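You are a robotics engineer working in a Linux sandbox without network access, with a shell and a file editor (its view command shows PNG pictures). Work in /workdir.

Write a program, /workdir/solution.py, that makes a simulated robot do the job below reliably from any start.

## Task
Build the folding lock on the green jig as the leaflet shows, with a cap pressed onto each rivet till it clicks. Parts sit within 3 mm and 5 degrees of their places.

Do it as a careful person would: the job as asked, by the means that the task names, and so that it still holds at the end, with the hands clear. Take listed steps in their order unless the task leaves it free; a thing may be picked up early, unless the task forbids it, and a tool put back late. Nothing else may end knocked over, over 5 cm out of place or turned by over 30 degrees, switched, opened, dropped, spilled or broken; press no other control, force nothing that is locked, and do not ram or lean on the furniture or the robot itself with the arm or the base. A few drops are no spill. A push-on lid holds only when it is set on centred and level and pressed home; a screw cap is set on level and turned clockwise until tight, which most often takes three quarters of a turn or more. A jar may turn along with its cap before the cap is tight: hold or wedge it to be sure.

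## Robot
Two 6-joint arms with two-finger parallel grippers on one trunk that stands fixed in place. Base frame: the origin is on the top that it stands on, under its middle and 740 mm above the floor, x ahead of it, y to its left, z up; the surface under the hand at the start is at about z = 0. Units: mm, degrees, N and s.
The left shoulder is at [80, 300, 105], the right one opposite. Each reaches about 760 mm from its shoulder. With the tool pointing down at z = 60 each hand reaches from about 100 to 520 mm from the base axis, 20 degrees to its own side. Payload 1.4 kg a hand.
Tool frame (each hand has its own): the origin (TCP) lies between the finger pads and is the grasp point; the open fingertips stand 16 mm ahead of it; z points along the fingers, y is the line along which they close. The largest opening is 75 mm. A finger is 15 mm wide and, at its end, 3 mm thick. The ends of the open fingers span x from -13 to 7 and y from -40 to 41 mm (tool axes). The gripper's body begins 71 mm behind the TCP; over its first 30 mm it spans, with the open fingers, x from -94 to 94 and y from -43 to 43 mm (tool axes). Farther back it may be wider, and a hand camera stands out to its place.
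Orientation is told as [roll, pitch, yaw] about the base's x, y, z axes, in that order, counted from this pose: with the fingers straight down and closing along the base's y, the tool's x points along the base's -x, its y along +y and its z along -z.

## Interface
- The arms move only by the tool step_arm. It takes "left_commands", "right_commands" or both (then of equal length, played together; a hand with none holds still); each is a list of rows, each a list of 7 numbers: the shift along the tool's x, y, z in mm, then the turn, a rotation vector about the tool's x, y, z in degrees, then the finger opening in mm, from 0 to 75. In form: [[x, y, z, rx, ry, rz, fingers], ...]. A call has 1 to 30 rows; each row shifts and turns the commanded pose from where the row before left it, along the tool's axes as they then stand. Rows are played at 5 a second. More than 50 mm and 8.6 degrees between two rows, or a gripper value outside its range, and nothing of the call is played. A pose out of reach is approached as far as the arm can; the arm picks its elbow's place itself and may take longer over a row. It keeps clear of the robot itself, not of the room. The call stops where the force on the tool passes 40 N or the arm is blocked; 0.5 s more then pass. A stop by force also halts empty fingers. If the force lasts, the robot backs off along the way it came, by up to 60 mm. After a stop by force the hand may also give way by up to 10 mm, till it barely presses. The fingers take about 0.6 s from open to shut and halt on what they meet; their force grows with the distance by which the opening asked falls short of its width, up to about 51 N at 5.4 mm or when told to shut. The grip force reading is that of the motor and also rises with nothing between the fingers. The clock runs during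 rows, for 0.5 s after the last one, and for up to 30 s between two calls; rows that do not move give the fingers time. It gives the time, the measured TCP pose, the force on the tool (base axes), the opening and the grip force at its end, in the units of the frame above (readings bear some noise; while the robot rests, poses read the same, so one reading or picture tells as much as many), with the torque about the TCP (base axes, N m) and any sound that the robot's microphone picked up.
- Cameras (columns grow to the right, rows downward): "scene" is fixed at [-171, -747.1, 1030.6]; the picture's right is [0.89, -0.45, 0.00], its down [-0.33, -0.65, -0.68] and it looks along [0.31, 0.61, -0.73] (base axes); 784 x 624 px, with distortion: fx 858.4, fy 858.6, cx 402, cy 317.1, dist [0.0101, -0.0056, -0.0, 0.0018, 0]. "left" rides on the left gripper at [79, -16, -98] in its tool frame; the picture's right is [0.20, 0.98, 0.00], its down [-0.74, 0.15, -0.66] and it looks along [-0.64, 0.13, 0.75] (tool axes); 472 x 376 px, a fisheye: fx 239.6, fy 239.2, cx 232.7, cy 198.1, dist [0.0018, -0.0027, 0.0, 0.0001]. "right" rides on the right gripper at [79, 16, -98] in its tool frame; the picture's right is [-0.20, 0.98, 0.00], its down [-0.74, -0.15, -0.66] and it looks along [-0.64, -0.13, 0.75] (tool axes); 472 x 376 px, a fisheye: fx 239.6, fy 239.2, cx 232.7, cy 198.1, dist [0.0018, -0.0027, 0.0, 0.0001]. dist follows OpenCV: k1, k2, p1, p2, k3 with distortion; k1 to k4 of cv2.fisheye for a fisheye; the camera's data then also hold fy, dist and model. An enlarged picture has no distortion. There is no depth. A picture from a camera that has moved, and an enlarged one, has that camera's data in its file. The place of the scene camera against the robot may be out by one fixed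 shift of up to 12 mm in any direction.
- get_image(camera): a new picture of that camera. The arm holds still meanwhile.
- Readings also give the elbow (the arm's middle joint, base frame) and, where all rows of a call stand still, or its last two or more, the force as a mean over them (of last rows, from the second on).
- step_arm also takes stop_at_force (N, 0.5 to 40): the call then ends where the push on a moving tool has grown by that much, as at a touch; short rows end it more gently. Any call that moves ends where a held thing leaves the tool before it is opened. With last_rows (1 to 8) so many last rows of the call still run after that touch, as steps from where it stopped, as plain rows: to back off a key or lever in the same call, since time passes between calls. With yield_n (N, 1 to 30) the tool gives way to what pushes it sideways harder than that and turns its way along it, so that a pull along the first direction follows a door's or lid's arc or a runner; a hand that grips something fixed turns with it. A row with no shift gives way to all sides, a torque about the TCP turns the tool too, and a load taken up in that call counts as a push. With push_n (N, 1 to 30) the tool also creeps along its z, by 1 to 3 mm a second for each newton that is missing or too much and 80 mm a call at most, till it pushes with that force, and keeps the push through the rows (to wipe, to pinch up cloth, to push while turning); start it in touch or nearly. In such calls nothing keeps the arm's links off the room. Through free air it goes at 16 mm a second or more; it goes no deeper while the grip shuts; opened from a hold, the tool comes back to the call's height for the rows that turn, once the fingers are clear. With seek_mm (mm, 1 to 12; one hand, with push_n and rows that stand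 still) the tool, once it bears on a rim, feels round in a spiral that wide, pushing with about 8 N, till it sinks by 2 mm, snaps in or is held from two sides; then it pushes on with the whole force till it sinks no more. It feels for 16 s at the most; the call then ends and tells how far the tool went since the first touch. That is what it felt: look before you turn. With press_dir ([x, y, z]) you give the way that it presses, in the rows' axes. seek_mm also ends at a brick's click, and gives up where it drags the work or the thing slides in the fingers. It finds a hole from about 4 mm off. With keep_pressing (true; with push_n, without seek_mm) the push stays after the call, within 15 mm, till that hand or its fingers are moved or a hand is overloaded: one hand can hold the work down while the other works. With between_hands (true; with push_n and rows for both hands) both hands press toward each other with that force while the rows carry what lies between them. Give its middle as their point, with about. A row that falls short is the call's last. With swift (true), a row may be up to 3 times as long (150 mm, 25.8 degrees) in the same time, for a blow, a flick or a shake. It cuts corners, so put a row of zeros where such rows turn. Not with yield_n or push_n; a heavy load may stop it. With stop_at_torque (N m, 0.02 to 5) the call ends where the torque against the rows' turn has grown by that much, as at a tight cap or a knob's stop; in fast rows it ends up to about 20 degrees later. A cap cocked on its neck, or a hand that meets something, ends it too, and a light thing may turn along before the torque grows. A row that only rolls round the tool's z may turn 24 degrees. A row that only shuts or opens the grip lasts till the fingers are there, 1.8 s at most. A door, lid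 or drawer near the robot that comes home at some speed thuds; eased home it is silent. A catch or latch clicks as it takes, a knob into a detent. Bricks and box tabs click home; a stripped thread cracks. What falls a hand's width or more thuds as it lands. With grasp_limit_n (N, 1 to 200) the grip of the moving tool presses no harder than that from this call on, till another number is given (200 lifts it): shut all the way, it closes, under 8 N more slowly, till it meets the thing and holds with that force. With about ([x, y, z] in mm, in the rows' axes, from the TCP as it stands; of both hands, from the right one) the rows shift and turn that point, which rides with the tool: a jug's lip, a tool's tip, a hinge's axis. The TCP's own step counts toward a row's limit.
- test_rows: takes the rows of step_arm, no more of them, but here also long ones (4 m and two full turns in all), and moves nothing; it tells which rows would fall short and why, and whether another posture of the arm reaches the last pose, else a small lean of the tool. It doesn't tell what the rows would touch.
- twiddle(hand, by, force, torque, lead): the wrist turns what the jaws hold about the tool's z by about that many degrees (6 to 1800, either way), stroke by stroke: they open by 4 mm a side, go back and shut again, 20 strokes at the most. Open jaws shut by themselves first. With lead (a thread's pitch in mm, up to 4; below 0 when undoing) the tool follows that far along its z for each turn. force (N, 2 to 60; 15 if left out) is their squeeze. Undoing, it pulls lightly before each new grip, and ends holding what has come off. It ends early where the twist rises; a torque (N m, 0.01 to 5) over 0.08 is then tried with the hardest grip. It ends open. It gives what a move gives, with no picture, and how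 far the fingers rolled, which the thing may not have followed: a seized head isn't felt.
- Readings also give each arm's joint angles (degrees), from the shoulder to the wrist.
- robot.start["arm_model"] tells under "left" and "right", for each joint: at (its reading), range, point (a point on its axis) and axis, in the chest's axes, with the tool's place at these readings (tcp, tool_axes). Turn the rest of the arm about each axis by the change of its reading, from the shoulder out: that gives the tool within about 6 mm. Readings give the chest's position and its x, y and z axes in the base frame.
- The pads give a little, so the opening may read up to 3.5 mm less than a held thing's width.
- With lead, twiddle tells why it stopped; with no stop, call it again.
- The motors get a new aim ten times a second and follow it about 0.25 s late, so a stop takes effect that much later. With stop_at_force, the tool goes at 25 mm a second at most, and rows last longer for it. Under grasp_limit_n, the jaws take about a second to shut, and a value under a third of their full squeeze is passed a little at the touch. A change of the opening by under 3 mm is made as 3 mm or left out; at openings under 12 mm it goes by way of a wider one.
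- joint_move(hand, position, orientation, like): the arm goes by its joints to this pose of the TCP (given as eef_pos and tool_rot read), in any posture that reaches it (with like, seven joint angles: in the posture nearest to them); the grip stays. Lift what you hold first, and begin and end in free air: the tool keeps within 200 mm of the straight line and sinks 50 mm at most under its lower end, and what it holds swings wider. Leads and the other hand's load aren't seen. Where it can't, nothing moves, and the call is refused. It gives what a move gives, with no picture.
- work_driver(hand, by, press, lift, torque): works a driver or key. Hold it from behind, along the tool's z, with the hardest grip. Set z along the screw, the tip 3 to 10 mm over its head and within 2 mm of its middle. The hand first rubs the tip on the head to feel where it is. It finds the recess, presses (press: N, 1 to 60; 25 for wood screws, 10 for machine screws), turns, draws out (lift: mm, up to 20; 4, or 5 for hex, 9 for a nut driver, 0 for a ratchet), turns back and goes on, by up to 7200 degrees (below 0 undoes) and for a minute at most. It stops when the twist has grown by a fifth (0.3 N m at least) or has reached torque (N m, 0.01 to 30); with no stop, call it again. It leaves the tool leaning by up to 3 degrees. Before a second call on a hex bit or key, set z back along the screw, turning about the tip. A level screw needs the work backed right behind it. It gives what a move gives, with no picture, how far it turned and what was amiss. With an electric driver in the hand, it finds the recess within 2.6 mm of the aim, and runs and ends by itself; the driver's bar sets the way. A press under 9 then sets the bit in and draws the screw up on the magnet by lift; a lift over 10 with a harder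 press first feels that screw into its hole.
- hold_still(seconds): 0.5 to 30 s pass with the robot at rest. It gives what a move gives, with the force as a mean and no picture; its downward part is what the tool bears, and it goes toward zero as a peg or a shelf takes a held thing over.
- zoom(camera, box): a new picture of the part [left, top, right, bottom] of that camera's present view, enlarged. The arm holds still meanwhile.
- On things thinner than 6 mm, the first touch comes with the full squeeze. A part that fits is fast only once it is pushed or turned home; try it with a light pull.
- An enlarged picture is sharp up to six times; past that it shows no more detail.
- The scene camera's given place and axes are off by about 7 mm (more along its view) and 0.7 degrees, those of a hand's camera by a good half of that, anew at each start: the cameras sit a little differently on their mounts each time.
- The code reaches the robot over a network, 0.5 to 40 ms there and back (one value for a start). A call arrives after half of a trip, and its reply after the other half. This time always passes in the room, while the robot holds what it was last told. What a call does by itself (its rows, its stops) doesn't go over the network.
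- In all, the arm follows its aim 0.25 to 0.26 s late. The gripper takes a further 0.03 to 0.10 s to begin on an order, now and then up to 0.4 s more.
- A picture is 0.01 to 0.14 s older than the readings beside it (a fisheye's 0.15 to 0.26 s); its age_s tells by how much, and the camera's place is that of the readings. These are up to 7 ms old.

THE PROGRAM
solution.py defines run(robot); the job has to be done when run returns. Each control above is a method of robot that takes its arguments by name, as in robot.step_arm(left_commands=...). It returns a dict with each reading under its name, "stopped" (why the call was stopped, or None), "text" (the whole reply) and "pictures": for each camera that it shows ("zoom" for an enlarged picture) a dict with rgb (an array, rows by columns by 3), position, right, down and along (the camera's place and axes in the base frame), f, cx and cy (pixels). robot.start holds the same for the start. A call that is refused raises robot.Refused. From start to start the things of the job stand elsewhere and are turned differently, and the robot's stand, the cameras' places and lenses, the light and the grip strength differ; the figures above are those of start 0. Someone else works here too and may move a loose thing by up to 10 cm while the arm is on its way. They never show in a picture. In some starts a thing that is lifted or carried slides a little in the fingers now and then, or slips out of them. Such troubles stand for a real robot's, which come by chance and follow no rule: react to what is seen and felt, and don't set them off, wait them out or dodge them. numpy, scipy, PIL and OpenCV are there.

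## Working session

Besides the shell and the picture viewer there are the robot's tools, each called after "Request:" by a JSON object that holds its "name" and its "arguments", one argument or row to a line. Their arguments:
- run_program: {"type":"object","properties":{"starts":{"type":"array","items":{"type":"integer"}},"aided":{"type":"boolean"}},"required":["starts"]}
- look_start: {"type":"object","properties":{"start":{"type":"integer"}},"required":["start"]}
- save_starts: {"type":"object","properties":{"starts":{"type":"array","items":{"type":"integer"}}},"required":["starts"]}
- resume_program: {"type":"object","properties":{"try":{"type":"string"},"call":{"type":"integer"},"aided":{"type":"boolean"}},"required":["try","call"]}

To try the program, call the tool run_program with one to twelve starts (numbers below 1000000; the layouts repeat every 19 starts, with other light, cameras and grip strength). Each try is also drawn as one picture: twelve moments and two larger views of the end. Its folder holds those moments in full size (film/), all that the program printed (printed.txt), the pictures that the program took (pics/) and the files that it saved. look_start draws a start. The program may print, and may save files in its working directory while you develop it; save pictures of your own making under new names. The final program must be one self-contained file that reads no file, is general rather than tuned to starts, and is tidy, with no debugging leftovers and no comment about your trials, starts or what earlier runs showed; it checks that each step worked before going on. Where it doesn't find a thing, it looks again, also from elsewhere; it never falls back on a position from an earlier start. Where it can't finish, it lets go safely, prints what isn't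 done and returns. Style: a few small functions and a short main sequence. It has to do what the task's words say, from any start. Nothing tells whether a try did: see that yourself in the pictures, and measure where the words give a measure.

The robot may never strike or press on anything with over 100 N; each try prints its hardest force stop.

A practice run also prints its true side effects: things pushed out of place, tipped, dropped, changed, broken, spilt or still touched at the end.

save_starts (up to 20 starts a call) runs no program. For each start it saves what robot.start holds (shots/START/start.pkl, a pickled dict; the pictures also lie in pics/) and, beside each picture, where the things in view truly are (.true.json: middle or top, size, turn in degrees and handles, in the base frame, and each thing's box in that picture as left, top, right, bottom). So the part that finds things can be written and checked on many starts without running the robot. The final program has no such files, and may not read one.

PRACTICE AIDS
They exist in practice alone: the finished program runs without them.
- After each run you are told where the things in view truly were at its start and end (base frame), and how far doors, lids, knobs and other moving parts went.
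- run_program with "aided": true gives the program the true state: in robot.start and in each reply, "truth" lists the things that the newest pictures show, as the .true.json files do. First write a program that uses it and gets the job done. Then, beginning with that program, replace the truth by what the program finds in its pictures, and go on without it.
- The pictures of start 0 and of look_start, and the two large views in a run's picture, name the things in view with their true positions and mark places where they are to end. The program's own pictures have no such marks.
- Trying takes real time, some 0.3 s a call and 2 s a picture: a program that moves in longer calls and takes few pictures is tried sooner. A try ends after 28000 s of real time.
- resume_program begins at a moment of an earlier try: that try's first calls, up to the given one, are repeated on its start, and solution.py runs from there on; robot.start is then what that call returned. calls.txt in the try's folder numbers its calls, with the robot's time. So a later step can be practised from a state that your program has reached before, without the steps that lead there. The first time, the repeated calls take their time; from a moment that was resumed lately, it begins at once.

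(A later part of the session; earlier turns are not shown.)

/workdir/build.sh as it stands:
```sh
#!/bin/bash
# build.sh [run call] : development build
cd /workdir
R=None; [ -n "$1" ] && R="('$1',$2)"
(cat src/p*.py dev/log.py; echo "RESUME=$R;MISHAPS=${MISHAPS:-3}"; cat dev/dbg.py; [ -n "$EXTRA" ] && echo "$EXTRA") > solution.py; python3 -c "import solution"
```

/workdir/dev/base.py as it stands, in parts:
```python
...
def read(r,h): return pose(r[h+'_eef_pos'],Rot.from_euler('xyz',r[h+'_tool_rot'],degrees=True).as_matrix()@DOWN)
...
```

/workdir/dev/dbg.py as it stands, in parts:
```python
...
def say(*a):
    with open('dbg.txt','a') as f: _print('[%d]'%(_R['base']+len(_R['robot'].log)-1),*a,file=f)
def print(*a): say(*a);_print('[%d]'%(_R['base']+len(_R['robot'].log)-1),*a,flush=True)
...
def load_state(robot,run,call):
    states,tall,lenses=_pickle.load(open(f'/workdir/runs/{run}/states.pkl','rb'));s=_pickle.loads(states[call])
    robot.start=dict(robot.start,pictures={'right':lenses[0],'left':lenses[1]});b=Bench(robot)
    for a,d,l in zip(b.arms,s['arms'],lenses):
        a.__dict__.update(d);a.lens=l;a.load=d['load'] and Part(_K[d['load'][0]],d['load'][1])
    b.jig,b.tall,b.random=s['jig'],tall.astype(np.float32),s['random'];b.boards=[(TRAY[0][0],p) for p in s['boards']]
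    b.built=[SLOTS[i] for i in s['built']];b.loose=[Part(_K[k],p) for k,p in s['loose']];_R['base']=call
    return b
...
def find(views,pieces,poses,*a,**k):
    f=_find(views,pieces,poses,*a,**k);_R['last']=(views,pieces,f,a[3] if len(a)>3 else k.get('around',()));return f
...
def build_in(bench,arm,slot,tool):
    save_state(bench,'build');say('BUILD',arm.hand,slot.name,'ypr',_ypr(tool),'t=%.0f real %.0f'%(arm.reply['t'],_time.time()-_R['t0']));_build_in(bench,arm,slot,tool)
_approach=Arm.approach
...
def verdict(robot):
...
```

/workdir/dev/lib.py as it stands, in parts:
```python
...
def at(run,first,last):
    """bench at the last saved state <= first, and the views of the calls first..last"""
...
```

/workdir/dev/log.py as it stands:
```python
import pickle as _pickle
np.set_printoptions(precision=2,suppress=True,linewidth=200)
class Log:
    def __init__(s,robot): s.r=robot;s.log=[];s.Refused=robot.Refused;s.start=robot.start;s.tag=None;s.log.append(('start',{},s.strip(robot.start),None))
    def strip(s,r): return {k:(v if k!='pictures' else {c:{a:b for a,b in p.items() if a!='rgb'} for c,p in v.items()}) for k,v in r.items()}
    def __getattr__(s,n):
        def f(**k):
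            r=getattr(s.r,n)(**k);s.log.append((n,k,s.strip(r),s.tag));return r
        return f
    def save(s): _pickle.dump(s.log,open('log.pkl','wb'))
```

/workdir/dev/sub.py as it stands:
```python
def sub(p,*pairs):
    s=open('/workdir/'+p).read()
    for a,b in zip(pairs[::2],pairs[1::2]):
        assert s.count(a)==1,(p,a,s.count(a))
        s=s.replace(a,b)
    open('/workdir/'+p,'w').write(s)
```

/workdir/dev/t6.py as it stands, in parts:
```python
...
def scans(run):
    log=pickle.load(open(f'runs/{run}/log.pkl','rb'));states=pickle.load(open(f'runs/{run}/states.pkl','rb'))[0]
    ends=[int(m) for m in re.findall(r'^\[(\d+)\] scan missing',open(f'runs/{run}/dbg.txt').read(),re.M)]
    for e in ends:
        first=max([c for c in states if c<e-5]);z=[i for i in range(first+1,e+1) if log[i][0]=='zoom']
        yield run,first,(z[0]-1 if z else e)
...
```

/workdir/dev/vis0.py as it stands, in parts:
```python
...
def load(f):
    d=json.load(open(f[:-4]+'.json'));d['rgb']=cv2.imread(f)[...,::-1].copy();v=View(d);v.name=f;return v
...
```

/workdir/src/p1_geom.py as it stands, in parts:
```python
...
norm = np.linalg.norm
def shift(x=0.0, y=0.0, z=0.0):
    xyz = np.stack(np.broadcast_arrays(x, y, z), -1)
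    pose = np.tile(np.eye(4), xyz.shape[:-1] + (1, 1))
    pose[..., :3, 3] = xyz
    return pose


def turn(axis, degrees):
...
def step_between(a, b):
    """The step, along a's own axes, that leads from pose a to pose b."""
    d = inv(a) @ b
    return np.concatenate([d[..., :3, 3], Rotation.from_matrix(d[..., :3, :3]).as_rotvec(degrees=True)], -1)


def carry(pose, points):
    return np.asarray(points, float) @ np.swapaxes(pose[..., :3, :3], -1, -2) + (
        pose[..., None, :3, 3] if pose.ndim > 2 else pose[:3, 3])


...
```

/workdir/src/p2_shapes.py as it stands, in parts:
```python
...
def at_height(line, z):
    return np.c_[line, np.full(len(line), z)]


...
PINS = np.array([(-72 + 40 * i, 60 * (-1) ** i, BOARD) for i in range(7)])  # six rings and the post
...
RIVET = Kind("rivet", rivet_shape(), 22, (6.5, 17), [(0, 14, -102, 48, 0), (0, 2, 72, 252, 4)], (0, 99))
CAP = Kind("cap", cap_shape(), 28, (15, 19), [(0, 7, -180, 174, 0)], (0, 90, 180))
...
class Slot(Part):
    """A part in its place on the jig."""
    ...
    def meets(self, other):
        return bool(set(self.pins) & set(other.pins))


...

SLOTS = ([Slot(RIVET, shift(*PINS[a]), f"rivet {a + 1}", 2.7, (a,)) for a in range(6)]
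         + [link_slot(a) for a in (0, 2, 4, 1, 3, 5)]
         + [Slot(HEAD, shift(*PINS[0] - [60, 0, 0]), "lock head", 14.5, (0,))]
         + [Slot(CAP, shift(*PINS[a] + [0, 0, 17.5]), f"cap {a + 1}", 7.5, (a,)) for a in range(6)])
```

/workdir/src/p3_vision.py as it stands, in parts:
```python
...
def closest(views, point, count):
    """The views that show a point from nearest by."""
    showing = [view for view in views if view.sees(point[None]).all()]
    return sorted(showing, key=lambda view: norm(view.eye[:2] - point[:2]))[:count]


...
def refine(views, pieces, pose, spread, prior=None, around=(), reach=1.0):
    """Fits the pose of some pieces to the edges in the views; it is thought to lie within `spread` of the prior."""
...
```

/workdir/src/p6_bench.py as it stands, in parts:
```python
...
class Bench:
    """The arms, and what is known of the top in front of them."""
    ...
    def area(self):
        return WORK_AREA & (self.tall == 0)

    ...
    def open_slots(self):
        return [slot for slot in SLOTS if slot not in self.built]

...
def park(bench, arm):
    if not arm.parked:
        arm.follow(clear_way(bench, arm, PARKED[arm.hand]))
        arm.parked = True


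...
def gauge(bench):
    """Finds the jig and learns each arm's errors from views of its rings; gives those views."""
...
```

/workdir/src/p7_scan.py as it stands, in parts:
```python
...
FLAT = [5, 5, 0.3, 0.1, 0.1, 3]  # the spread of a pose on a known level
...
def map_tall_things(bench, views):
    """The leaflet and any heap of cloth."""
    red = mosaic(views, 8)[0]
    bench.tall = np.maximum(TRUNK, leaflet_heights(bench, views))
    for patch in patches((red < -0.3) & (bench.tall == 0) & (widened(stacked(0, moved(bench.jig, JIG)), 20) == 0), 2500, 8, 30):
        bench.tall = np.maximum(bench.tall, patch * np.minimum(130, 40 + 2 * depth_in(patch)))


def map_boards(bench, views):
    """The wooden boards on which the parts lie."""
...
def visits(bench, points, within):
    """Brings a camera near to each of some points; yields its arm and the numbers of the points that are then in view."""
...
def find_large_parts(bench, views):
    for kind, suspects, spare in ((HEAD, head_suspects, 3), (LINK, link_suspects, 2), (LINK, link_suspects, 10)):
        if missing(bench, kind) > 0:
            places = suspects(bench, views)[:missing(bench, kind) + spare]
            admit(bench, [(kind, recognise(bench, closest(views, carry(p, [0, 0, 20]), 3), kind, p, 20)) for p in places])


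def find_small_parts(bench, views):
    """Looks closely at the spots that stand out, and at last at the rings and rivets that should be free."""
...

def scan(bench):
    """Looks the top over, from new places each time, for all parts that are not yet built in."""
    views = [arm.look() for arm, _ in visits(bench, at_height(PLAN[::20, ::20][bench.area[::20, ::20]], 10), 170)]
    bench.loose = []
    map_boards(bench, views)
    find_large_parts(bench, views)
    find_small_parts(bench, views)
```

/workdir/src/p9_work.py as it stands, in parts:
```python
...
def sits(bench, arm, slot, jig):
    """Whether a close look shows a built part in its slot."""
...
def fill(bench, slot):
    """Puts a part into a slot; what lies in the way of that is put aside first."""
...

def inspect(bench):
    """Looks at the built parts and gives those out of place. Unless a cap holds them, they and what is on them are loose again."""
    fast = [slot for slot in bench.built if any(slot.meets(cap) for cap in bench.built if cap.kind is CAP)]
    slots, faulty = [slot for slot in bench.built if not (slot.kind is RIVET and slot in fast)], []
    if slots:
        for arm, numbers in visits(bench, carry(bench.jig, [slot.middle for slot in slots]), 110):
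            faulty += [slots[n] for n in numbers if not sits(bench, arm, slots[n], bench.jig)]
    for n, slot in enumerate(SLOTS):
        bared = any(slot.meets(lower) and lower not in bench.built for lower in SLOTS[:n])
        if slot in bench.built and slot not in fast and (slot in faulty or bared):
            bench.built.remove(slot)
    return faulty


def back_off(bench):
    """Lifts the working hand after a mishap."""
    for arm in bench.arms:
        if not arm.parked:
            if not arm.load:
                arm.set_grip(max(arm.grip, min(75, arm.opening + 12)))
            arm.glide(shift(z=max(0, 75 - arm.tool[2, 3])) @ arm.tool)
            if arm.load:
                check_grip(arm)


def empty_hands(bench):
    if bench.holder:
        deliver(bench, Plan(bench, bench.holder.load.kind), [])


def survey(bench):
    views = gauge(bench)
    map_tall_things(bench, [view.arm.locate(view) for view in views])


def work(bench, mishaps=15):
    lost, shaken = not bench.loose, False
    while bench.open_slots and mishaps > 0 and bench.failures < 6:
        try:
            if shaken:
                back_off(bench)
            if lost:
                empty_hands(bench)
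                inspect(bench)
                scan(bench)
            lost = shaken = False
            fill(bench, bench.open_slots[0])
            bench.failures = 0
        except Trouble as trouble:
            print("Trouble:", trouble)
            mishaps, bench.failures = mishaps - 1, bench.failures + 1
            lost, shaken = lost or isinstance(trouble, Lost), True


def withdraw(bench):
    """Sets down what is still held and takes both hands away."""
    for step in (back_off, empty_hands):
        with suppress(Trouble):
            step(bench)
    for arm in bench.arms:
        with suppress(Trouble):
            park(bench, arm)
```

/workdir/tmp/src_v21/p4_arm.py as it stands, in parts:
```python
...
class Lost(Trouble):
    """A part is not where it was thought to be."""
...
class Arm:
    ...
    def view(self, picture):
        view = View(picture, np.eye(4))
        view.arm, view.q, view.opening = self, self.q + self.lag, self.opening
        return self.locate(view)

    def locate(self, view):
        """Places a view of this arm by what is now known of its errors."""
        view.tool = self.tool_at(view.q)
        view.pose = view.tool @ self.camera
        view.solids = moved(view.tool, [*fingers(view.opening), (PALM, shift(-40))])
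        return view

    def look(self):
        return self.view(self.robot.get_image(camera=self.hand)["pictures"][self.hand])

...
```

```bash
cd /workdir; export OMP_NUM_THREADS=1 OPENBLAS_NUM_THREADS=1; grep -c BAD runs/021*/dbg.txt; grep -h "seat" runs/021*/dbg.txt | awk '{k=$3; for(i=4;i<8;i++) if($i=="OK"||$i=="BAD") print k,$i,$(i+1)}' | sort | awk '{a[$1" "$2]=a[$1" "$2]" "$3} END{for(k in a) print k, substr(a[k],1,60)}'; python3 - <<'EOF'
exec(open('dev/sub.py').read())
s=open('src/p9_work.py').read()
a=s.index('def inspect(bench):');b=s.index('def back_off(bench):');c=s.index('def survey(bench):')
s=s[:a]+'''def inspect(bench):
    """Gives the built parts that are out of place, seen from two sides. Unless a cap holds them, they are loose again."""
    fast = [slot for slot in bench.built if any(slot.meets(cap) for cap in bench.built if cap.kind is CAP)]
    faulty = [slot for slot in bench.built if not (slot.kind is RIVET and slot in fast)]
    for _ in range(2):
        places = visits(bench, carry(bench.jig, [slot.middle for slot in faulty]), 110) if faulty else []
        faulty = [faulty[n] for arm, numbers in places for n in numbers if not sits(bench, arm, faulty[n], bench.jig)]
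    for n, slot in enumerate(SLOTS):
        bared = any(slot.meets(lower) and lower not in bench.built for lower in SLOTS[:n])
        if slot in bench.built and slot not in fast and (slot in faulty or bared):
            bench.built.remove(slot)
    return faulty


'''+s[b:c]+'''def survey(bench):
    """Finds the jig, gauges the arms on it and maps what has to be kept clear of; whether that has worked."""
    try:
        views = gauge(bench)
        map_tall_things(bench, [view.arm.locate(view) for view in views])
        return True
    except (Trouble, bench.robot.Refused) as trouble:
        print("Trouble:", trouble)
        return False


def build(bench, mishaps=30):
    """Fills the slots in their order. After a mishap the hand backs off, and if a part is lost the top is looked over anew."""
    lost, shaken = not bench.loose, False
    while bench.open_slots and mishaps > 0 and bench.failures < 8:
        try:
            if shaken:
                back_off(bench)
            if lost:
                empty_hands(bench)
                scan(bench)
            lost = shaken = False
            if bench.open_slots[0] is FIRST_CAP and not bench.holder and inspect(bench):
                raise Lost("the chain is not ready for its caps")
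            fill(bench, bench.open_slots[0])
            bench.failures = 0
        except (Trouble, bench.robot.Refused) as trouble:
            print("Trouble:", trouble)
            mishaps, bench.failures = mishaps - 1, bench.failures + 1
            lost, shaken = lost or isinstance(trouble, Lost), True


def withdraw(bench):
    """Sets down what is still held and takes both hands away."""
    for _ in range(3):
        with suppress(Trouble, bench.robot.Refused):
            back_off(bench)
            empty_hands(bench)
            for arm in bench.arms:
                park(bench, arm)
            break


def run(robot):
    bench, faulty = Bench(robot), []
    try:
        if any(survey(bench) for _ in range(4)):
            build(bench)
            with suppress(Trouble, robot.Refused):
                faulty = inspect(bench)
    finally:
        withdraw(bench)
    undone = [slot.name for slot in SLOTS if slot in faulty or slot not in bench.built]
    print("Not done: " + ", ".join(undone) if undone else "All parts are in their places.")
'''
open('src/p9_work.py','w').write(s)
EOF
```

```text
runs/021_start58/dbg.txt:0
runs/021_start59/dbg.txt:0
runs/021_start60/dbg.txt:0
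runs/021_start61/dbg.txt:0
runs/021_start62/dbg.txt:0
runs/021_start63/dbg.txt:0
runs/021_start64/dbg.txt:0
runs/021_start65/dbg.txt:0
link OK  0.54 0.57 0.58 0.58 0.58 0.59 0.59 0.60 0.60 0.60 0.61 0.61
lock OK  0.77 0.78 0.80 0.81 0.81 0.83
rivet OK  0.63 0.63 0.65 0.66 0.66 0.67 0.67 0.68 0.69 0.69 0.69 0.70
cap OK  0.70 0.71 0.74 0.76 0.76 0.77 0.77 0.79 0.80 0.80 0.85 0.85
```

```bash
cd /workdir; export OMP_NUM_THREADS=1 OPENBLAS_NUM_THREADS=1; cat > dev/j1.py <<'EOF'
import pickle,sys,re,numpy as np,glob
for run in sys.argv[1:]:
    log=pickle.load(open(f'{run}/log.pkl','rb'));known=[];ev=[]
    txt=open(f'{run}/dbg.txt').read()
    downs=[np.array(m.split()[:2],float) for m in re.findall(r'down \w+ \[([^\]]*)\]',txt)]
    J=None
    for i,(n,k,r,_) in enumerate(log):
        if n not in('start','get_image','zoom'): continue
        for t in r.get('truth') or []:
            c=np.array(t['centre'])
            if 'jig' in t['name']:
                if J is not None and np.abs(J[0]-c).max()>1: ev.append((i,'JIG',c))
                J=(c,t['yaw'])
            elif not any(nm==t['name'] and np.linalg.norm(c-p)<8 for nm,p in known):
                known.append((t['name'],c));a=np.radians(J[1]) if J else 0;d=c[:2]-J[0][:2] if J else np.zeros(2);x,y=d@[np.cos(a),np.sin(a)],d@[-np.sin(a),np.cos(a)]
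                if i>45 and c[2]<25 and not(abs(x)<195 and abs(y)<90) and not any(np.linalg.norm(c[:2]-q)<25 for q in downs): ev.append((i,t['name'].split()[-1],c.astype(int).tolist(),t['tilt']))
    print(run,ev[:9])
EOF
python3 dev/j1.py runs/021*
```

```text
runs/021_start58 [(548, 'head', [225, 81, 15], 0), (972, 'board', [375, 385, 9], 0), (972, 'board', [365, -258, 5], 0)]
runs/021_start59 []
runs/021_start60 []
runs/021_start61 [(227, 'cap', [223, -222, 15], 0), (301, 'link', [318, 294, 21], 0), (342, 'cap', [218, -340, 15], 0), (388, 'link', [333, 296, 21], 0), (388, 'link', [357, 337, 21], 0)]
runs/021_start62 [(1299, 'board', [375, 385, 9], 0), (1299, 'board', [375, -255, 5], 0)]
runs/021_start63 [(188, 'cap', [318, -158, 15], 0)]
runs/021_start64 []
runs/021_start65 []
```

```bash
cd /workdir; export OMP_NUM_THREADS=1 OPENBLAS_NUM_THREADS=1; python3 - <<'EOF'
exec(open('dev/sub.py').read())
s=open('src/p7_scan.py').read()
s=s[:s.index('def scan(bench):')]+'''def follow_jig(bench, views):
    """Searches for the jig if it is no longer where it was."""
    views = closest(views, bench.jig[:3, 3], 6)
    if refine(views, bench.assembly, bench.jig, FLAT, reach=3).match < 0.25:
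        poses = [shift(x, y) @ bench.jig @ turn(Z, yaw) for x in (-70, 0, 70) for y in (-70, 0, 70) for yaw in range(-30, 31, 10)]
        fit = find(views, bench.assembly, poses, [50, 50, 0, 0, 0, 5], 4, FLAT, tries=4)
        bench.jig = fit.pose if fit.match > 0.33 else bench.jig
'''
open('src/p7_scan.py','w').write(s)
sub('src/p9_work.py','''def back_off(bench):''','''def scan(bench):
    """Looks the top over, from new places each time, for the jig, what is built on it and all other parts."""
    views = [arm.look() for arm, _ in visits(bench, at_height(PLAN[::20, ::20][bench.area[::20, ::20]], 10), 170)]
    follow_jig(bench, views)
    inspect(bench)
    bench.loose = []
    map_boards(bench, views)
    find_large_parts(bench, views)
    find_small_parts(bench, views)


def back_off(bench):''',
'bench.open_slots[0] is FIRST_CAP and','bench.open_slots == CAP_SLOTS and')
sub('src/p2_shapes.py','''SLOTS = ([Slot(RIVET''','''CAP_SLOTS = [Slot(CAP, shift(*PINS[a] + [0, 0, 17.5]), f"cap {a + 1}", 7.5, (a,)) for a in range(6)]
SLOTS = ([Slot(RIVET''','''14.5, (0,))]
         + [Slot(CAP, shift(*PINS[a] + [0, 0, 17.5]), f"cap {a + 1}", 7.5, (a,)) for a in range(6)])''','''14.5, (0,))] + CAP_SLOTS)''')
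s=open('dev/dbg.py').read()
s=s[:s.index('def run(robot):')]+'''_inspect=inspect
def inspect(bench):
    f=_inspect(bench);say('inspect',len(bench.built),'faulty',[s.name for s in f]);return f
_follow=follow_jig
def follow_jig(bench,views):
    j=bench.jig;_follow(bench,views)
    if bench.jig is not j: print('jig moved',step_between(j,bench.jig))
_run,_Bench,_survey,_build=run,Bench,survey,build
def build(bench): _build(bench,MISHAPS)
def run(robot):
    global Bench,survey
    robot=_R['robot']=Log(robot)
    try:
        if RESUME:
            b=load_state(robot,*RESUME);Bench=lambda r:b;survey=lambda b:True
        _run(robot)
        print('t %.0f real %.0f'%(robot.log[-1][2].get('t',0) or robot.log[-2][2].get('t',0),_time.time()-_R['t0']));verdict(robot)
    finally: robot.save()
'''
open('dev/dbg.py','w').write(s)
EOF
cat > dev/t8.py <<'EOF'
__name__='x';exec(open('dev/t6.py').read())
rng=np.random.default_rng(0)
for run,k in(('021_start58',1),('021_start60',0),('021_start61',3),('021_start63',2),('021_start64',0),('021_start65',2)):
    _,first,last=list(scans(run))[k];b,views=at(run,first,last);views=[v for v in views if v.i>first];J=b.jig
    m=refine(closest(views,J[:3,3],6),b.assembly,J,FLAT,reach=3).match
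    for _ in range(2):
        b.jig=shift(*rng.uniform(-70,70,2))@J@turn(Z,rng.uniform(-25,25));t0=time.time();d=step_between(J,b.jig);follow_jig(b,views)
        print(run,len(b.built),'%.2f'%m,d[[0,1,5]],step_between(J,b.jig),'%.0fs'%(time.time()-t0))
EOF
python3 dev/t8.py
```

```text
021_start58 18 0.55 [ 32.14  19.32 -22.95] [-0.66  0.05 -0.75  0.29  0.16 -0.13] 27s
021_start58 18 0.55 [-43.55 -67.89  20.64] [-0.61  0.2  -0.96  0.26  0.17 -0.22] 27s
021_start60 0 0.65 [-31.84  15.54   2.18] [ 0.14  0.16  0.06 -0.09  0.18 -0.06] 4s
021_start60 0 0.65 [-43.05  61.75 -24.86] [ 0.11  0.14 -0.03 -0.11  0.1  -0.03] 5s
021_start61 9 0.48 [64.51 51.04 11.48] [-0.2   0.88 -1.77 -0.06  0.25 -0.1 ] 16s
021_start61 9 0.48 [-50.13 -46.19   2.07] [-0.46  0.95 -1.71  0.09  0.25  0.02] 19s
021_start63 0 0.69 [ 12.01 -27.55 -23.58] [-0.61  0.14  0.55 -0.05  0.21  0.1 ] 7s
021_start63 0 0.69 [-21.62 -53.57   7.36] [-0.59  0.15  0.52 -0.03  0.21  0.11] 7s
021_start64 0 0.70 [-15.4   17.    24.86] [-0.04 -0.23 -0.24  0.1   0.3   0.08] 5s
021_start64 0 0.70 [-68.43 -22.88   7.52] [-0.15 -0.11 -0.26 -0.05  0.22 -0.  ] 4s
021_start65 4 0.50 [ 15.23  26.57 -18.25] [-0.2  -0.28 -1.02 -0.01  0.35 -0.06] 12s
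021_start65 4 0.50 [-3.93 30.96 -9.49] [-0.2  -0.28 -1.02 -0.02  0.35 -0.06] 12s
```

```bash
cd /workdir; export OMP_NUM_THREADS=1 OPENBLAS_NUM_THREADS=1; sed -i "s/save_state(bench,'build');/save_state(bench,'build');_R['slot']=slot.name;/" dev/dbg.py; EXTRA='
_ptc=press_till_click
def press_till_click(arm,tool,forces):
    _ptc(arm,tool,() if arm.load and _R.get("slot")=="cap 3" else forces)
' MISHAPS=8 ./build.sh
```

```text
(no output)
```

Request:
{"name": "run_program", "arguments": {
  "starts": [66,67,68,69,70,71,72,73,74,75],
  "aided": true
}}

```text
start 66: the program ran to its end; ended at 1913 s after 1191 calls; force stops 0; side effects: none; picture: runs/023_start66/film.png
truly, at the start (base frame, mm): green link jig middle [355.0, 65.0, 19.0], turned -90.0 degrees; steel rivet middle [435.0, -142.0, 7.0], turned 7.0 degrees; steel rivet middle [379.0, -343.0, 22.0], turned -159.0 degrees; steel rivet middle [275.0, -371.0, 7.0], turned -38.0 degrees; steel rivet middle [552.0, -179.0, 7.0], turned -127.0 degrees; steel rivet middle [414.0, -193.0, 22.0], turned -29.0 degrees; steel rivet middle [445.0, -326.0, 22.0], turned 21.0 degrees; black link middle [255.0, 385.0, 21.0], turned -90.0 degrees; black link middle [303.0, 385.0, 21.0], turned -90.0 degrees; black link middle [351.0, 385.0, 21.0], turned -90.0 degrees; black link middle [399.0, 385.0, 21.0], turned -90.0 degrees; black link middle [447.0, 385.0, 21.0], turned -90.0 degrees; black link middle [495.0, 385.0, 21.0], turned -90.0 degrees; orange lock head middle [514.0, -321.0, 24.0], turned 108.0 degrees; orange rivet cap middle [461.0, -231.0, 15.0], turned -77.0 degrees; orange rivet cap middle [495.0, -220.0, 15.0], turned -77.0 degrees
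truly, at the end (base frame, mm): green link jig middle [355.0, 65.0, 19.0], turned -90.0 degrees; black link middle [355.0, 117.0, 22.0], turned -162.0 degrees; black link middle [355.0, 77.0, 29.0], turned -19.0 degrees; black link middle [355.0, -83.0, 29.0], turned -18.0 degrees; black link middle [355.0, -3.0, 29.0], turned -19.0 degrees; black link middle [355.0, 37.0, 22.0], turned -162.0 degrees; black link middle [355.0, -43.0, 22.0], turned -162.0 degrees; orange lock head middle [415.0, 181.0, 29.0], turned -90.0 degrees; orange rivet cap middle [415.0, -23.0, 39.0], turned -11.0 degrees; orange rivet cap middle [295.0, -63.0, 39.0], turned 176.0 degrees; orange rivet cap middle [415.0, 137.0, 39.0], turned -43.0 degrees; orange rivet cap middle [415.0, 57.0, 39.0], turned -95.0 degrees; orange rivet cap middle [295.0, 17.0, 39.0], turned 158.0 degrees; orange rivet cap middle [295.0, 97.0, 39.0], turned 166.0 degrees; link board middle [375.0, 385.0, 9.0], turned -90.0 degrees; rivet board middle [375.0, -255.0, 5.0], turned -90.0 degrees
[165] Trouble: a rivet is no longer where it was
[436] Trouble: there is no rivet within reach
[620] Trouble: stopped in row 7 (left hand): the held thing left the tool; the commanded pose is now the measured one
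[621] Trouble: the link is not between the fingers
[1190] All parts are in their places.
[1190] t 1913 real 2706
[1191] VERDICT ok 0

start 67: the program ran to its end; ended at 1310 s after 912 calls; force stops 0; side effects: none; picture: runs/023_start67/film.png
truly, at the start (base frame, mm): green link jig middle [355.0, 65.0, 19.0], turned -90.0 degrees; steel rivet middle [419.0, -306.0, 22.0], turned -84.0 degrees; steel rivet middle [289.0, -235.0, 22.0], turned 34.0 degrees; steel rivet middle [328.0, -276.0, 22.0], turned -121.0 degrees; steel rivet middle [402.0, -150.0, 13.0], turned 51.0 degrees; steel rivet middle [264.0, -348.0, 22.0], turned -171.0 degrees; steel rivet middle [325.0, -165.0, 22.0], turned -144.0 degrees; black link middle [255.0, 385.0, 21.0], turned -90.0 degrees; black link middle [303.0, 385.0, 21.0], turned -90.0 degrees; black link middle [351.0, 385.0, 21.0], turned -90.0 degrees; black link middle [399.0, 385.0, 21.0], turned -90.0 degrees; black link middle [447.0, 385.0, 21.0], turned -90.0 degrees; black link middle [495.0, 385.0, 21.0], turned -90.0 degrees; orange lock head middle [487.0, -255.0, 24.0], turned -90.0 degrees; orange rivet cap middle [253.0, -185.0, 15.0], turned 9.0 degrees; orange rivet cap middle [353.0, -324.0, 15.0], turned 125.0 degrees
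truly, at the end (base frame, mm): green link jig middle [355.0, 65.0, 19.0], turned -90.0 degrees; black link middle [355.0, 117.0, 22.0], turned -162.0 degrees; black link middle [356.0, 37.0, 22.0], turned -162.0 degrees; black link middle [356.0, -43.0, 22.0], turned -162.0 degrees; black link middle [355.0, 77.0, 29.0], turned -18.0 degrees; black link middle [355.0, -3.0, 29.0], turned -19.0 degrees; black link middle [355.0, -83.0, 29.0], turned -19.0 degrees; orange lock head middle [415.0, 181.0, 29.0], turned -90.0 degrees; orange rivet cap middle [295.0, 97.0, 39.0], turned 56.0 degrees; orange rivet cap middle [415.0, 137.0, 39.0], turned 46.0 degrees; orange rivet cap middle [415.0, -23.0, 39.0], turned 83.0 degrees; orange rivet cap middle [295.0, -63.0, 39.0], turned -26.0 degrees; orange rivet cap middle [295.0, 17.0, 39.0], turned 51.0 degrees; orange rivet cap middle [415.0, 57.0, 39.0], turned 104.0 degrees; rivet board middle [375.0, -255.0, 5.0], turned -90.0 degrees; link board middle [375.0, 385.0, 9.0], turned -90.0 degrees
[261] Trouble: a rivet is no longer where it was
[911] All parts are in their places.
[911] t 1310 real 1953
[912] VERDICT ok 0

start 68: the program ran to its end; ended at 1198 s after 837 calls; force stops 0; side effects: none; picture: runs/023_start68/film.png
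truly, at the start (base frame, mm): green link jig middle [305.0, 15.0, 19.0], turned -90.0 degrees; steel rivet middle [426.0, -223.0, 22.0], turned -116.0 degrees; steel rivet middle [292.0, -341.0, 22.0], turned -178.0 degrees; steel rivet middle [330.0, -322.0, 22.0], turned -153.0 degrees; steel rivet middle [291.0, -257.0, 22.0], turned -45.0 degrees; steel rivet middle [202.0, -359.0, 22.0], turned 26.0 degrees; black link middle [205.0, 335.0, 21.0], turned -90.0 degrees; black link middle [253.0, 335.0, 21.0], turned -90.0 degrees; black link middle [301.0, 335.0, 21.0], turned -90.0 degrees; black link middle [349.0, 335.0, 21.0], turned -90.0 degrees; black link middle [397.0, 335.0, 21.0], turned -90.0 degrees; black link middle [445.0, 335.0, 21.0], turned -90.0 degrees; orange lock head middle [496.0, -341.0, 20.0], turned 63.0 degrees; orange rivet cap middle [209.0, -399.0, 15.0], turned 76.0 degrees; orange rivet cap middle [287.0, -211.0, 15.0], turned -160.0 degrees; orange rivet cap middle [244.0, -361.0, 15.0], turned 100.0 degrees
truly, at the end (base frame, mm): green link jig middle [305.0, 15.0, 19.0], turned -90.0 degrees; black link middle [305.0, -133.0, 29.0], turned -19.0 degrees; black link middle [305.0, -93.0, 22.0], turned -161.0 degrees; black link middle [306.0, -13.0, 22.0], turned -162.0 degrees; black link middle [305.0, 67.0, 22.0], turned -162.0 degrees; black link middle [305.0, 27.0, 29.0], turned -19.0 degrees; black link middle [305.0, -52.0, 29.0], turned -19.0 degrees; orange lock head middle [365.0, 132.0, 29.0], turned -90.0 degrees; orange rivet cap middle [365.0, 87.0, 39.0], turned 156.0 degrees; orange rivet cap middle [365.0, 7.0, 39.0], turned 17.0 degrees; orange rivet cap middle [365.0, -73.0, 39.0], turned 149.0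 degrees; orange rivet cap middle [245.0, -113.0, 39.0], turned 3.0 degrees; orange rivet cap middle [245.0, 47.0, 39.0], turned 38.0 degrees; orange rivet cap middle [245.0, -33.0, 39.0], turned -141.0 degrees; rivet board middle [325.0, -305.0, 5.0], turned -90.0 degrees; link board middle [325.0, 335.0, 9.0], turned -90.0 degrees
[769] Trouble: no cap came nearer to its place
[836] All parts are in their places.
[836] t 1198 real 1766
[837] VERDICT ok 0

start 69: the program ran to its end; ended at 1406 s after 1016 calls; force stops 0; side effects: none; picture: runs/023_start69/film.png
truly, at the start (base frame, mm): green link jig middle [355.0, 65.0, 19.0], turned -90.0 degrees; steel rivet middle [241.0, -174.0, 22.0], turned -57.0 degrees; steel rivet middle [366.0, -357.0, 22.0], turned 179.0 degrees; steel rivet middle [240.0, -318.0, 22.0], turned -93.0 degrees; steel rivet middle [307.0, -254.0, 22.0], turned -7.0 degrees; steel rivet middle [369.0, -232.0, 22.0], turned -66.0 degrees; steel rivet middle [335.0, -169.0, 22.0], turned -58.0 degrees; black link middle [255.0, 385.0, 21.0], turned -90.0 degrees; black link middle [303.0, 385.0, 21.0], turned -90.0 degrees; black link middle [351.0, 385.0, 21.0], turned -90.0 degrees; black link middle [399.0, 385.0, 21.0], turned -90.0 degrees; black link middle [447.0, 385.0, 21.0], turned -90.0 degrees; black link middle [495.0, 385.0, 21.0], turned -90.0 degrees; orange lock head middle [475.0, -270.0, 24.0], turned -93.0 degrees; orange rivet cap middle [445.0, -177.0, 15.0], turned 10.0 degrees; orange rivet cap middle [337.0, -279.0, 15.0], turned 84.0 degrees
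truly, at the end (base frame, mm): green link jig middle [355.0, 65.0, 19.0], turned -90.0 degrees; black link middle [355.0, 117.0, 22.0], turned -162.0 degrees; black link middle [355.0, -44.0, 22.0], turned -162.0 degrees; black link middle [355.0, 38.0, 22.0], turned -162.0 degrees; black link middle [355.0, 77.0, 29.0], turned -18.0 degrees; black link middle [355.0, -3.0, 29.0], turned -19.0 degrees; black link middle [355.0, -83.0, 29.0], turned -19.0 degrees; orange lock head middle [415.0, 181.0, 29.0], turned -90.0 degrees; orange rivet cap middle [415.0, -23.0, 39.0], turned 26.0 degrees; orange rivet cap middle [415.0, 137.0, 39.0], turned 9.0 degrees; orange rivet cap middle [295.0, -63.0, 39.0], turned -10.0 degrees; orange rivet cap middle [295.0, 97.0, 39.0], turned 37.0 degrees; orange rivet cap middle [295.0, 17.0, 39.0], turned 24.0 degrees; orange rivet cap middle [415.0, 57.0, 39.0], turned 41.0 degrees; rivet board middle [363.0, -264.0, 5.0], turned -93.0 degrees; link board middle [375.0, 385.0, 9.0], turned -90.0 degrees
[247] Trouble: rivet 1 does not go in
[1015] All parts are in their places.
[1015] t 1406 real 2221
[1016] VERDICT ok 0

start 70: the program ran to its end; ended at 1375 s after 926 calls; force stops 0; side effects: none; picture: runs/023_start70/film.png
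truly, at the start (base frame, mm): green link jig middle [304.0, -11.0, 19.0], turned -174.0 degrees; steel rivet middle [340.0, -377.0, 7.0], turned 161.0 degrees; steel rivet middle [505.0, -328.0, 22.0], turned -177.0 degrees; steel rivet middle [291.0, -229.0, 22.0], turned -158.0 degrees; steel rivet middle [413.0, -307.0, 22.0], turned -129.0 degrees; steel rivet middle [347.0, -296.0, 22.0], turned -134.0 degrees; steel rivet middle [303.0, -268.0, 22.0], turned -27.0 degrees; black link middle [255.0, 385.0, 21.0], turned -90.0 degrees; black link middle [303.0, 385.0, 21.0], turned -90.0 degrees; black link middle [351.0, 385.0, 21.0], turned -90.0 degrees; black link middle [399.0, 385.0, 21.0], turned -90.0 degrees; black link middle [447.0, 385.0, 21.0], turned -90.0 degrees; black link middle [495.0, 385.0, 21.0], turned -90.0 degrees; orange lock head middle [490.0, -230.0, 24.0], turned -42.0 degrees; orange rivet cap middle [361.0, -195.0, 15.0], turned -90.0 degrees; orange rivet cap middle [257.0, -305.0, 15.0], turned 102.0 degrees
truly, at the end (base frame, mm): green link jig middle [304.0, -11.0, 19.0], turned -174.0 degrees; black link middle [276.0, -14.0, 22.0], turned 114.0 degrees; black link middle [356.0, -6.0, 22.0], turned 114.0 degrees; black link middle [236.0, -18.0, 29.0], turned -102.0 degrees; black link middle [196.0, -22.0, 22.0], turned 114.0 degrees; black link middle [316.0, -10.0, 29.0], turned -103.0 degrees; black link middle [157.0, -26.0, 29.0], turned -102.0 degrees; orange lock head middle [426.0, -58.0, 29.0], turned -174.0 degrees; orange rivet cap middle [330.0, 52.0, 39.0], turned 94.0 degrees; orange rivet cap middle [381.0, -63.0, 39.0], turned 49.0 degrees; orange rivet cap middle [223.0, -80.0, 39.0], turned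 117.0 degrees; orange rivet cap middle [302.0, -72.0, 39.0], turned 36.0 degrees; orange rivet cap middle [170.0, 36.0, 39.0], turned 5.0 degrees; orange rivet cap middle [250.0, 44.0, 39.0], turned 43.0 degrees; link board middle [375.0, 385.0, 9.0], turned -90.0 degrees; rivet board middle [375.0, -255.0, 5.0], turned -90.0 degrees
[696] Trouble: no cap came nearer to its place
[925] All parts are in their places.
[925] t 1375 real 2174
[926] VERDICT ok 0

start 71: the program ran to its end; ended at 1871 s after 1141 calls; force stops 2, the hardest at 47 N; side effects: none; picture: runs/023_start71/film.png
truly, at the start (base frame, mm): green link jig middle [305.0, 15.0, 19.0], turned -90.0 degrees; steel rivet middle [194.0, -422.0, 7.0], turned 0.0 degrees; steel rivet middle [332.0, -399.0, 22.0], turned 91.0 degrees; steel rivet middle [275.0, -267.0, 22.0], turned -20.0 degrees; steel rivet middle [306.0, -221.0, 22.0], turned -169.0 degrees; steel rivet middle [327.0, -349.0, 22.0], turned 179.0 degrees; black link middle [205.0, 335.0, 21.0], turned -90.0 degrees; black link middle [253.0, 335.0, 21.0], turned -90.0 degrees; black link middle [301.0, 335.0, 21.0], turned -90.0 degrees; black link middle [349.0, 335.0, 21.0], turned -90.0 degrees; black link middle [397.0, 335.0, 21.0], turned -90.0 degrees; black link middle [445.0, 335.0, 21.0], turned -90.0 degrees; orange lock head middle [461.0, -270.0, 24.0], turned 21.0 degrees; orange rivet cap middle [222.0, -212.0, 15.0], turned -80.0 degrees; orange rivet cap middle [234.0, -296.0, 15.0], turned 123.0 degrees; orange rivet cap middle [354.0, -279.0, 15.0], turned -110.0 degrees
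truly, at the end (base frame, mm): green link jig middle [305.0, 15.0, 19.0], turned -90.0 degrees; steel rivet middle [96.0, -12.0, 7.0], turned 176.0 degrees; steel rivet middle [245.0, -33.0, 27.0], turned -33.0 degrees; steel rivet middle [365.0, 7.0, 27.0], turned 11.0 degrees; steel rivet middle [245.0, -114.0, 27.0], turned 79.0 degrees; steel rivet middle [365.0, 87.0, 27.0], turned -124.0 degrees; steel rivet middle [245.0, 47.0, 27.0], turned -106.0 degrees; black link middle [140.0, 40.0, 4.0], turned -89.0 degrees; black link middle [305.0, 27.0, 29.0], turned -19.0 degrees; black link middle [304.0, 67.0, 22.0], turned -162.0 degrees; black link middle [304.0, -13.0, 22.0], turned -161.0 degrees; black link middle [112.0, 558.0, 4.0], turned 150.0 degrees; black link middle [445.0, 335.0, 21.0], turned -89.0 degrees; orange lock head middle [461.0, -270.0, 24.0], turned 21.0 degrees; orange rivet cap middle [222.0, -212.0, 15.0], turned -80.0 degrees; orange rivet cap middle [234.0, -296.0, 15.0], turned 123.0 degrees
[324] Trouble: there is no rivet within reach
[530] Trouble: stopped in row 7 (left hand): the held thing left the tool; the commanded pose is now the measured one
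[531] Trouble: the link is not between the fingers
[711] Trouble: the link is not between the fingers
[877] Trouble: a link is no longer where it was
[1054] Trouble: stopped in row 2 (right hand): the force on the tool passed its limit at 42 N (the readings are from after the stop); the commanded pose is now the measured one
[1105] Trouble: stopped in row 3 (right hand): the force on the tool passed its limit at 47 N (the readings are from after the stop); the commanded pose is now the measured one
[1116] Trouble: the jig is no longer where it was
[1140] Not done: rivet 3, rivet 4, rivet 5, link 3, link 5, link 2, link 4, link 6, lock head, cap 1, cap 2, cap 3, cap 4, cap 5, cap 6
[1140] t 1871 real 2433
[1141] VERDICT [('link 5', ([-1.0, 80.0, 1.0], 0)), ('link 4', ([-1.0, 40.0, -6.0], 0)), ('link 6', ([-1.0, 120.0, -6.0], 0)), ('lock head', ([96.0, -401.0, -5.0], 0))] 10

start 72: the program ran to its end; ended at 1064 s after 769 calls; force stops 0; side effects: none; picture: runs/023_start72/film.png
truly, at the start (base frame, mm): green link jig middle [355.0, 115.0, 19.0], turned -90.0 degrees; steel rivet middle [299.0, -172.0, 22.0], turned 144.0 degrees; steel rivet middle [301.0, -260.0, 22.0], turned -2.0 degrees; steel rivet middle [431.0, -151.0, 22.0], turned 95.0 degrees; steel rivet middle [484.0, -146.0, 22.0], turned 165.0 degrees; steel rivet middle [372.0, -212.0, 22.0], turned -46.0 degrees; steel rivet middle [252.0, -148.0, 22.0], turned -157.0 degrees; black link middle [255.0, 435.0, 21.0], turned -90.0 degrees; black link middle [303.0, 435.0, 21.0], turned -90.0 degrees; black link middle [351.0, 435.0, 21.0], turned -90.0 degrees; black link middle [399.0, 435.0, 21.0], turned -90.0 degrees; black link middle [447.0, 435.0, 21.0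], turned -90.0 degrees; black link middle [495.0, 435.0, 21.0], turned -90.0 degrees; orange lock head middle [489.0, -230.0, 24.0], turned -94.0 degrees; orange rivet cap middle [351.0, -286.0, 15.0], turned -35.0 degrees; orange rivet cap middle [248.0, -104.0, 6.0], turned 173.0 degrees
truly, at the end (base frame, mm): green link jig middle [355.0, 115.0, 19.0], turned -90.0 degrees; black link middle [356.0, 167.0, 22.0], turned -162.0 degrees; black link middle [355.0, 87.0, 22.0], turned -161.0 degrees; black link middle [355.0, 7.0, 22.0], turned -162.0 degrees; black link middle [355.0, 47.0, 29.0], turned -18.0 degrees; black link middle [355.0, 127.0, 29.0], turned -19.0 degrees; black link middle [355.0, -33.0, 29.0], turned -19.0 degrees; orange lock head middle [415.0, 232.0, 29.0], turned -90.0 degrees; orange rivet cap middle [295.0, 67.0, 39.0], turned 161.0 degrees; orange rivet cap middle [415.0, 107.0, 39.0], turned -132.0 degrees; orange rivet cap middle [295.0, 147.0, 39.0], turned 75.0 degrees; orange rivet cap middle [415.0, 187.0, 39.0], turned -180.0 degrees; orange rivet cap middle [415.0, 27.0, 39.0], turned -19.0 degrees; orange rivet cap middle [295.0, -13.0, 39.0], turned -66.0 degrees; link board middle [375.0, 435.0, 9.0], turned -90.0 degrees; green t-shirt middle [312.0, -497.0, 40.0], its own corners (two of the hem, then the upper outer ends) [[444.0, -498.0, 3.0], [297.0, -521.0, 2.0], [409.0, -392.0, 1.0], [398.0, -564.0, 1.0]], the middle of its top edge [182.0, -471.0, 8.0], 13% lying open
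[768] All parts are in their places.
[768] t 1064 real 1682
[769] VERDICT ok 0

start 73: the program ran to its end; ended at 1957 s after 1326 calls; force stops 0; side effects: none; picture: runs/023_start73/film.png
truly, at the start (base frame, mm): green link jig middle [306.0, -39.0, 19.0], turned -94.0 degrees; steel rivet middle [388.0, -477.0, 7.0], turned -146.0 degrees; steel rivet middle [320.0, -374.0, 22.0], turned 145.0 degrees; steel rivet middle [415.0, -404.0, 22.0], turned 24.0 degrees; steel rivet middle [379.0, -310.0, 22.0], turned -153.0 degrees; steel rivet middle [299.0, -446.0, 22.0], turned 91.0 degrees; steel rivet middle [307.0, -415.0, 22.0], turned -90.0 degrees; black link middle [255.0, 285.0, 21.0], turned -90.0 degrees; black link middle [303.0, 285.0, 21.0], turned -90.0 degrees; black link middle [351.0, 285.0, 21.0], turned -90.0 degrees; black link middle [399.0, 285.0, 21.0], turned -90.0 degrees; black link middle [447.0, 285.0, 21.0], turned -90.0 degrees; black link middle [495.0, 285.0, 21.0], turned -90.0 degrees; orange lock head middle [527.0, -328.0, 24.0], turned 125.0 degrees; orange rivet cap middle [428.0, -485.0, 6.0], turned 13.0 degrees; orange rivet cap middle [284.0, -312.0, 15.0], turned 14.0 degrees
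truly, at the end (base frame, mm): green link jig middle [306.0, -39.0, 19.0], turned -94.0 degrees; black link middle [309.0, 13.0, 22.0], turned -166.0 degrees; black link middle [304.0, -67.0, 22.0], turned -166.0 degrees; black link middle [298.0, -147.0, 22.0], turned -165.0 degrees; black link middle [306.0, -27.0, 29.0], turned -23.0 degrees; black link middle [295.0, -187.0, 29.0], turned -22.0 degrees; black link middle [301.0, -106.0, 29.0], turned -23.0 degrees; orange lock head middle [374.0, 73.0, 29.0], turned -94.0 degrees; orange rivet cap middle [237.0, -163.0, 39.0], turned 105.0 degrees; orange rivet cap middle [248.0, -3.0, 39.0], turned 72.0 degrees; orange rivet cap middle [359.0, -131.0, 39.0], turned 113.0 degrees; orange rivet cap middle [365.0, -51.0, 39.0], turned 4.0 degrees; orange rivet cap middle [243.0, -82.0, 39.0], turned -37.0 degrees; orange rivet cap middle [371.0, 29.0, 39.0], turned 142.0 degrees; rivet board middle [375.0, -355.0, 5.0], turned -90.0 degrees; link board middle [375.0, 285.0, 9.0], turned -90.0 degrees
[425] Trouble: stopped in row 5 (right hand): the held thing left the tool; the commanded pose is now the measured one
[426] Trouble: the link is not between the fingers
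[565] Trouble: stopped in row 5 (left hand): the held thing left the tool; the commanded pose is now the measured one
[566] Trouble: the link is not between the fingers
[684] Trouble: stopped in row 5 (right hand): the held thing left the tool; the commanded pose is now the measured one
[685] Trouble: the link is not between the fingers
[891] Trouble: no link came nearer to its place
[1325] All parts are in their places.
[1325] t 1957 real 2716
[1326] VERDICT ok 0

start 74: the program ran to its end; ended at 1548 s after 838 calls; force stops 0; side effects: none; picture: runs/023_start74/film.png
truly, at the start (base frame, mm): green link jig middle [305.0, 65.0, 19.0], turned -90.0 degrees; steel rivet middle [265.0, -215.0, 22.0], turned -136.0 degrees; steel rivet middle [221.0, -293.0, 22.0], turned 44.0 degrees; steel rivet middle [147.0, -353.0, 7.0], turned 97.0 degrees; steel rivet middle [424.0, -173.0, 22.0], turned -116.0 degrees; steel rivet middle [219.0, -218.0, 22.0], turned -4.0 degrees; steel rivet middle [271.0, -300.0, 22.0], turned 93.0 degrees; black link middle [205.0, 385.0, 21.0], turned -90.0 degrees; black link middle [253.0, 385.0, 21.0], turned -90.0 degrees; black link middle [301.0, 385.0, 21.0], turned -90.0 degrees; black link middle [349.0, 385.0, 21.0], turned -90.0 degrees; black link middle [397.0, 385.0, 21.0], turned -90.0 degrees; black link middle [445.0, 385.0, 21.0], turned -90.0 degrees; orange lock head middle [433.0, -261.0, 24.0], turned -89.0 degrees; orange rivet cap middle [330.0, -151.0, 6.0], turned 172.0 degrees; orange rivet cap middle [234.0, -172.0, 15.0], turned 160.0 degrees
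truly, at the end (base frame, mm): green link jig middle [305.0, 65.0, 19.0], turned -90.0 degrees; steel rivet middle [365.0, 137.0, 27.0], turned 104.0 degrees; steel rivet middle [365.0, -23.0, 27.0], turned -87.0 degrees; steel rivet middle [147.0, -353.0, 7.0], turned 97.0 degrees; steel rivet middle [245.0, 17.0, 27.0], turned 81.0 degrees; steel rivet middle [365.0, 57.0, 27.0], turned -107.0 degrees; steel rivet middle [245.0, 97.0, 27.0], turned 155.0 degrees; black link middle [205.0, 385.0, 21.0], turned -90.0 degrees; black link middle [253.0, 385.0, 21.0], turned -90.0 degrees; black link middle [301.0, 385.0, 21.0], turned -90.0 degrees; black link middle [349.0, 385.0, 21.0], turned -90.0 degrees; black link middle [397.0, 385.0, 21.0], turned -90.0 degrees; black link middle [445.0, 385.0, 21.0], turned -90.0 degrees; orange lock head middle [433.0, -261.0, 24.0], turned -89.0 degrees; orange rivet cap middle [330.0, -151.0, 6.0], turned 172.0 degrees; orange rivet cap middle [234.0, -172.0, 15.0], turned 160.0 degrees
[287] Trouble: there is no rivet within reach
[363] Trouble: there is no rivet within reach
[441] Trouble: there is no rivet within reach
[520] Trouble: there is no rivet within reach
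[593] Trouble: there is no rivet within reach
[671] Trouble: there is no rivet within reach
[746] Trouble: there is no rivet within reach
[820] Trouble: there is no rivet within reach
[837] Not done: rivet 6, link 1, link 3, link 5, link 2, link 4, link 6, lock head, cap 1, cap 2, cap 3, cap 4, cap 5, cap 6
[837] t 1548 real 1817
[838] VERDICT [('link 1', ([-4.0, 268.0, 0.0], 0)), ('link 3', ([-4.0, 348.0, 0.0], 0)), ('link 5', ([-4.0, 428.0, 0.0], 0)), ('link 2', ([-4.0, 308.0, -7.0], 0))] 13

start 75: the program ran to its end; ended at 1162 s after 800 calls; force stops 0; side effects: none; picture: runs/023_start75/film.png
truly, at the start (base frame, mm): green link jig middle [304.0, 64.0, 19.0], turned 43.0 degrees; steel rivet middle [484.0, -192.0, 22.0], turned -166.0 degrees; steel rivet middle [323.0, -192.0, 22.0], turned -157.0 degrees; steel rivet middle [247.0, -204.0, 22.0], turned 10.0 degrees; steel rivet middle [270.0, -379.0, 7.0], turned -3.0 degrees; steel rivet middle [402.0, -178.0, 22.0], turned -131.0 degrees; steel rivet middle [361.0, -376.0, 7.0], turned 179.0 degrees; black link middle [255.0, 385.0, 21.0], turned -90.0 degrees; black link middle [303.0, 385.0, 21.0], turned -90.0 degrees; black link middle [351.0, 385.0, 21.0], turned -90.0 degrees; black link middle [399.0, 385.0, 21.0], turned -90.0 degrees; black link middle [447.0, 385.0, 21.0], turned -90.0 degrees; black link middle [495.0, 385.0, 21.0], turned -90.0 degrees; orange lock head middle [482.0, -293.0, 24.0], turned -97.0 degrees; orange rivet cap middle [275.0, -283.0, 15.0], turned 15.0 degrees; orange rivet cap middle [311.0, -311.0, 15.0], turned 31.0 degrees
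truly, at the end (base frame, mm): green link jig middle [304.0, 64.0, 19.0], turned 42.0 degrees; black link middle [296.0, 56.0, 29.0], turned 114.0 degrees; black link middle [325.0, 83.0, 22.0], turned -29.0 degrees; black link middle [384.0, 137.0, 22.0], turned -29.0 degrees; black link middle [266.0, 29.0, 22.0], turned -29.0 degrees; black link middle [354.0, 110.0, 29.0], turned 114.0 degrees; black link middle [413.0, 163.0, 29.0], turned 114.0 degrees; orange lock head middle [178.0, 30.0, 29.0], turned 42.0 degrees; orange rivet cap middle [270.0, 114.0, 39.0], turned 70.0 degrees; orange rivet cap middle [321.0, -2.0, 39.0], turned 74.0 degrees; orange rivet cap middle [328.0, 168.0, 39.0], turned 12.0 degrees; orange rivet cap middle [210.0, 60.0, 39.0], turned -56.0 degrees; orange rivet cap middle [439.0, 106.0, 39.0], turned -104.0 degrees; orange rivet cap middle [380.0, 52.0, 39.0], turned 89.0 degrees; link board middle [375.0, 385.0, 9.0], turned -90.0 degrees; rivet board middle [375.0, -255.0, 5.0], turned -90.0 degrees
[799] All parts are in their places.
[799] t 1162 real 1993
[800] VERDICT ok 0
```

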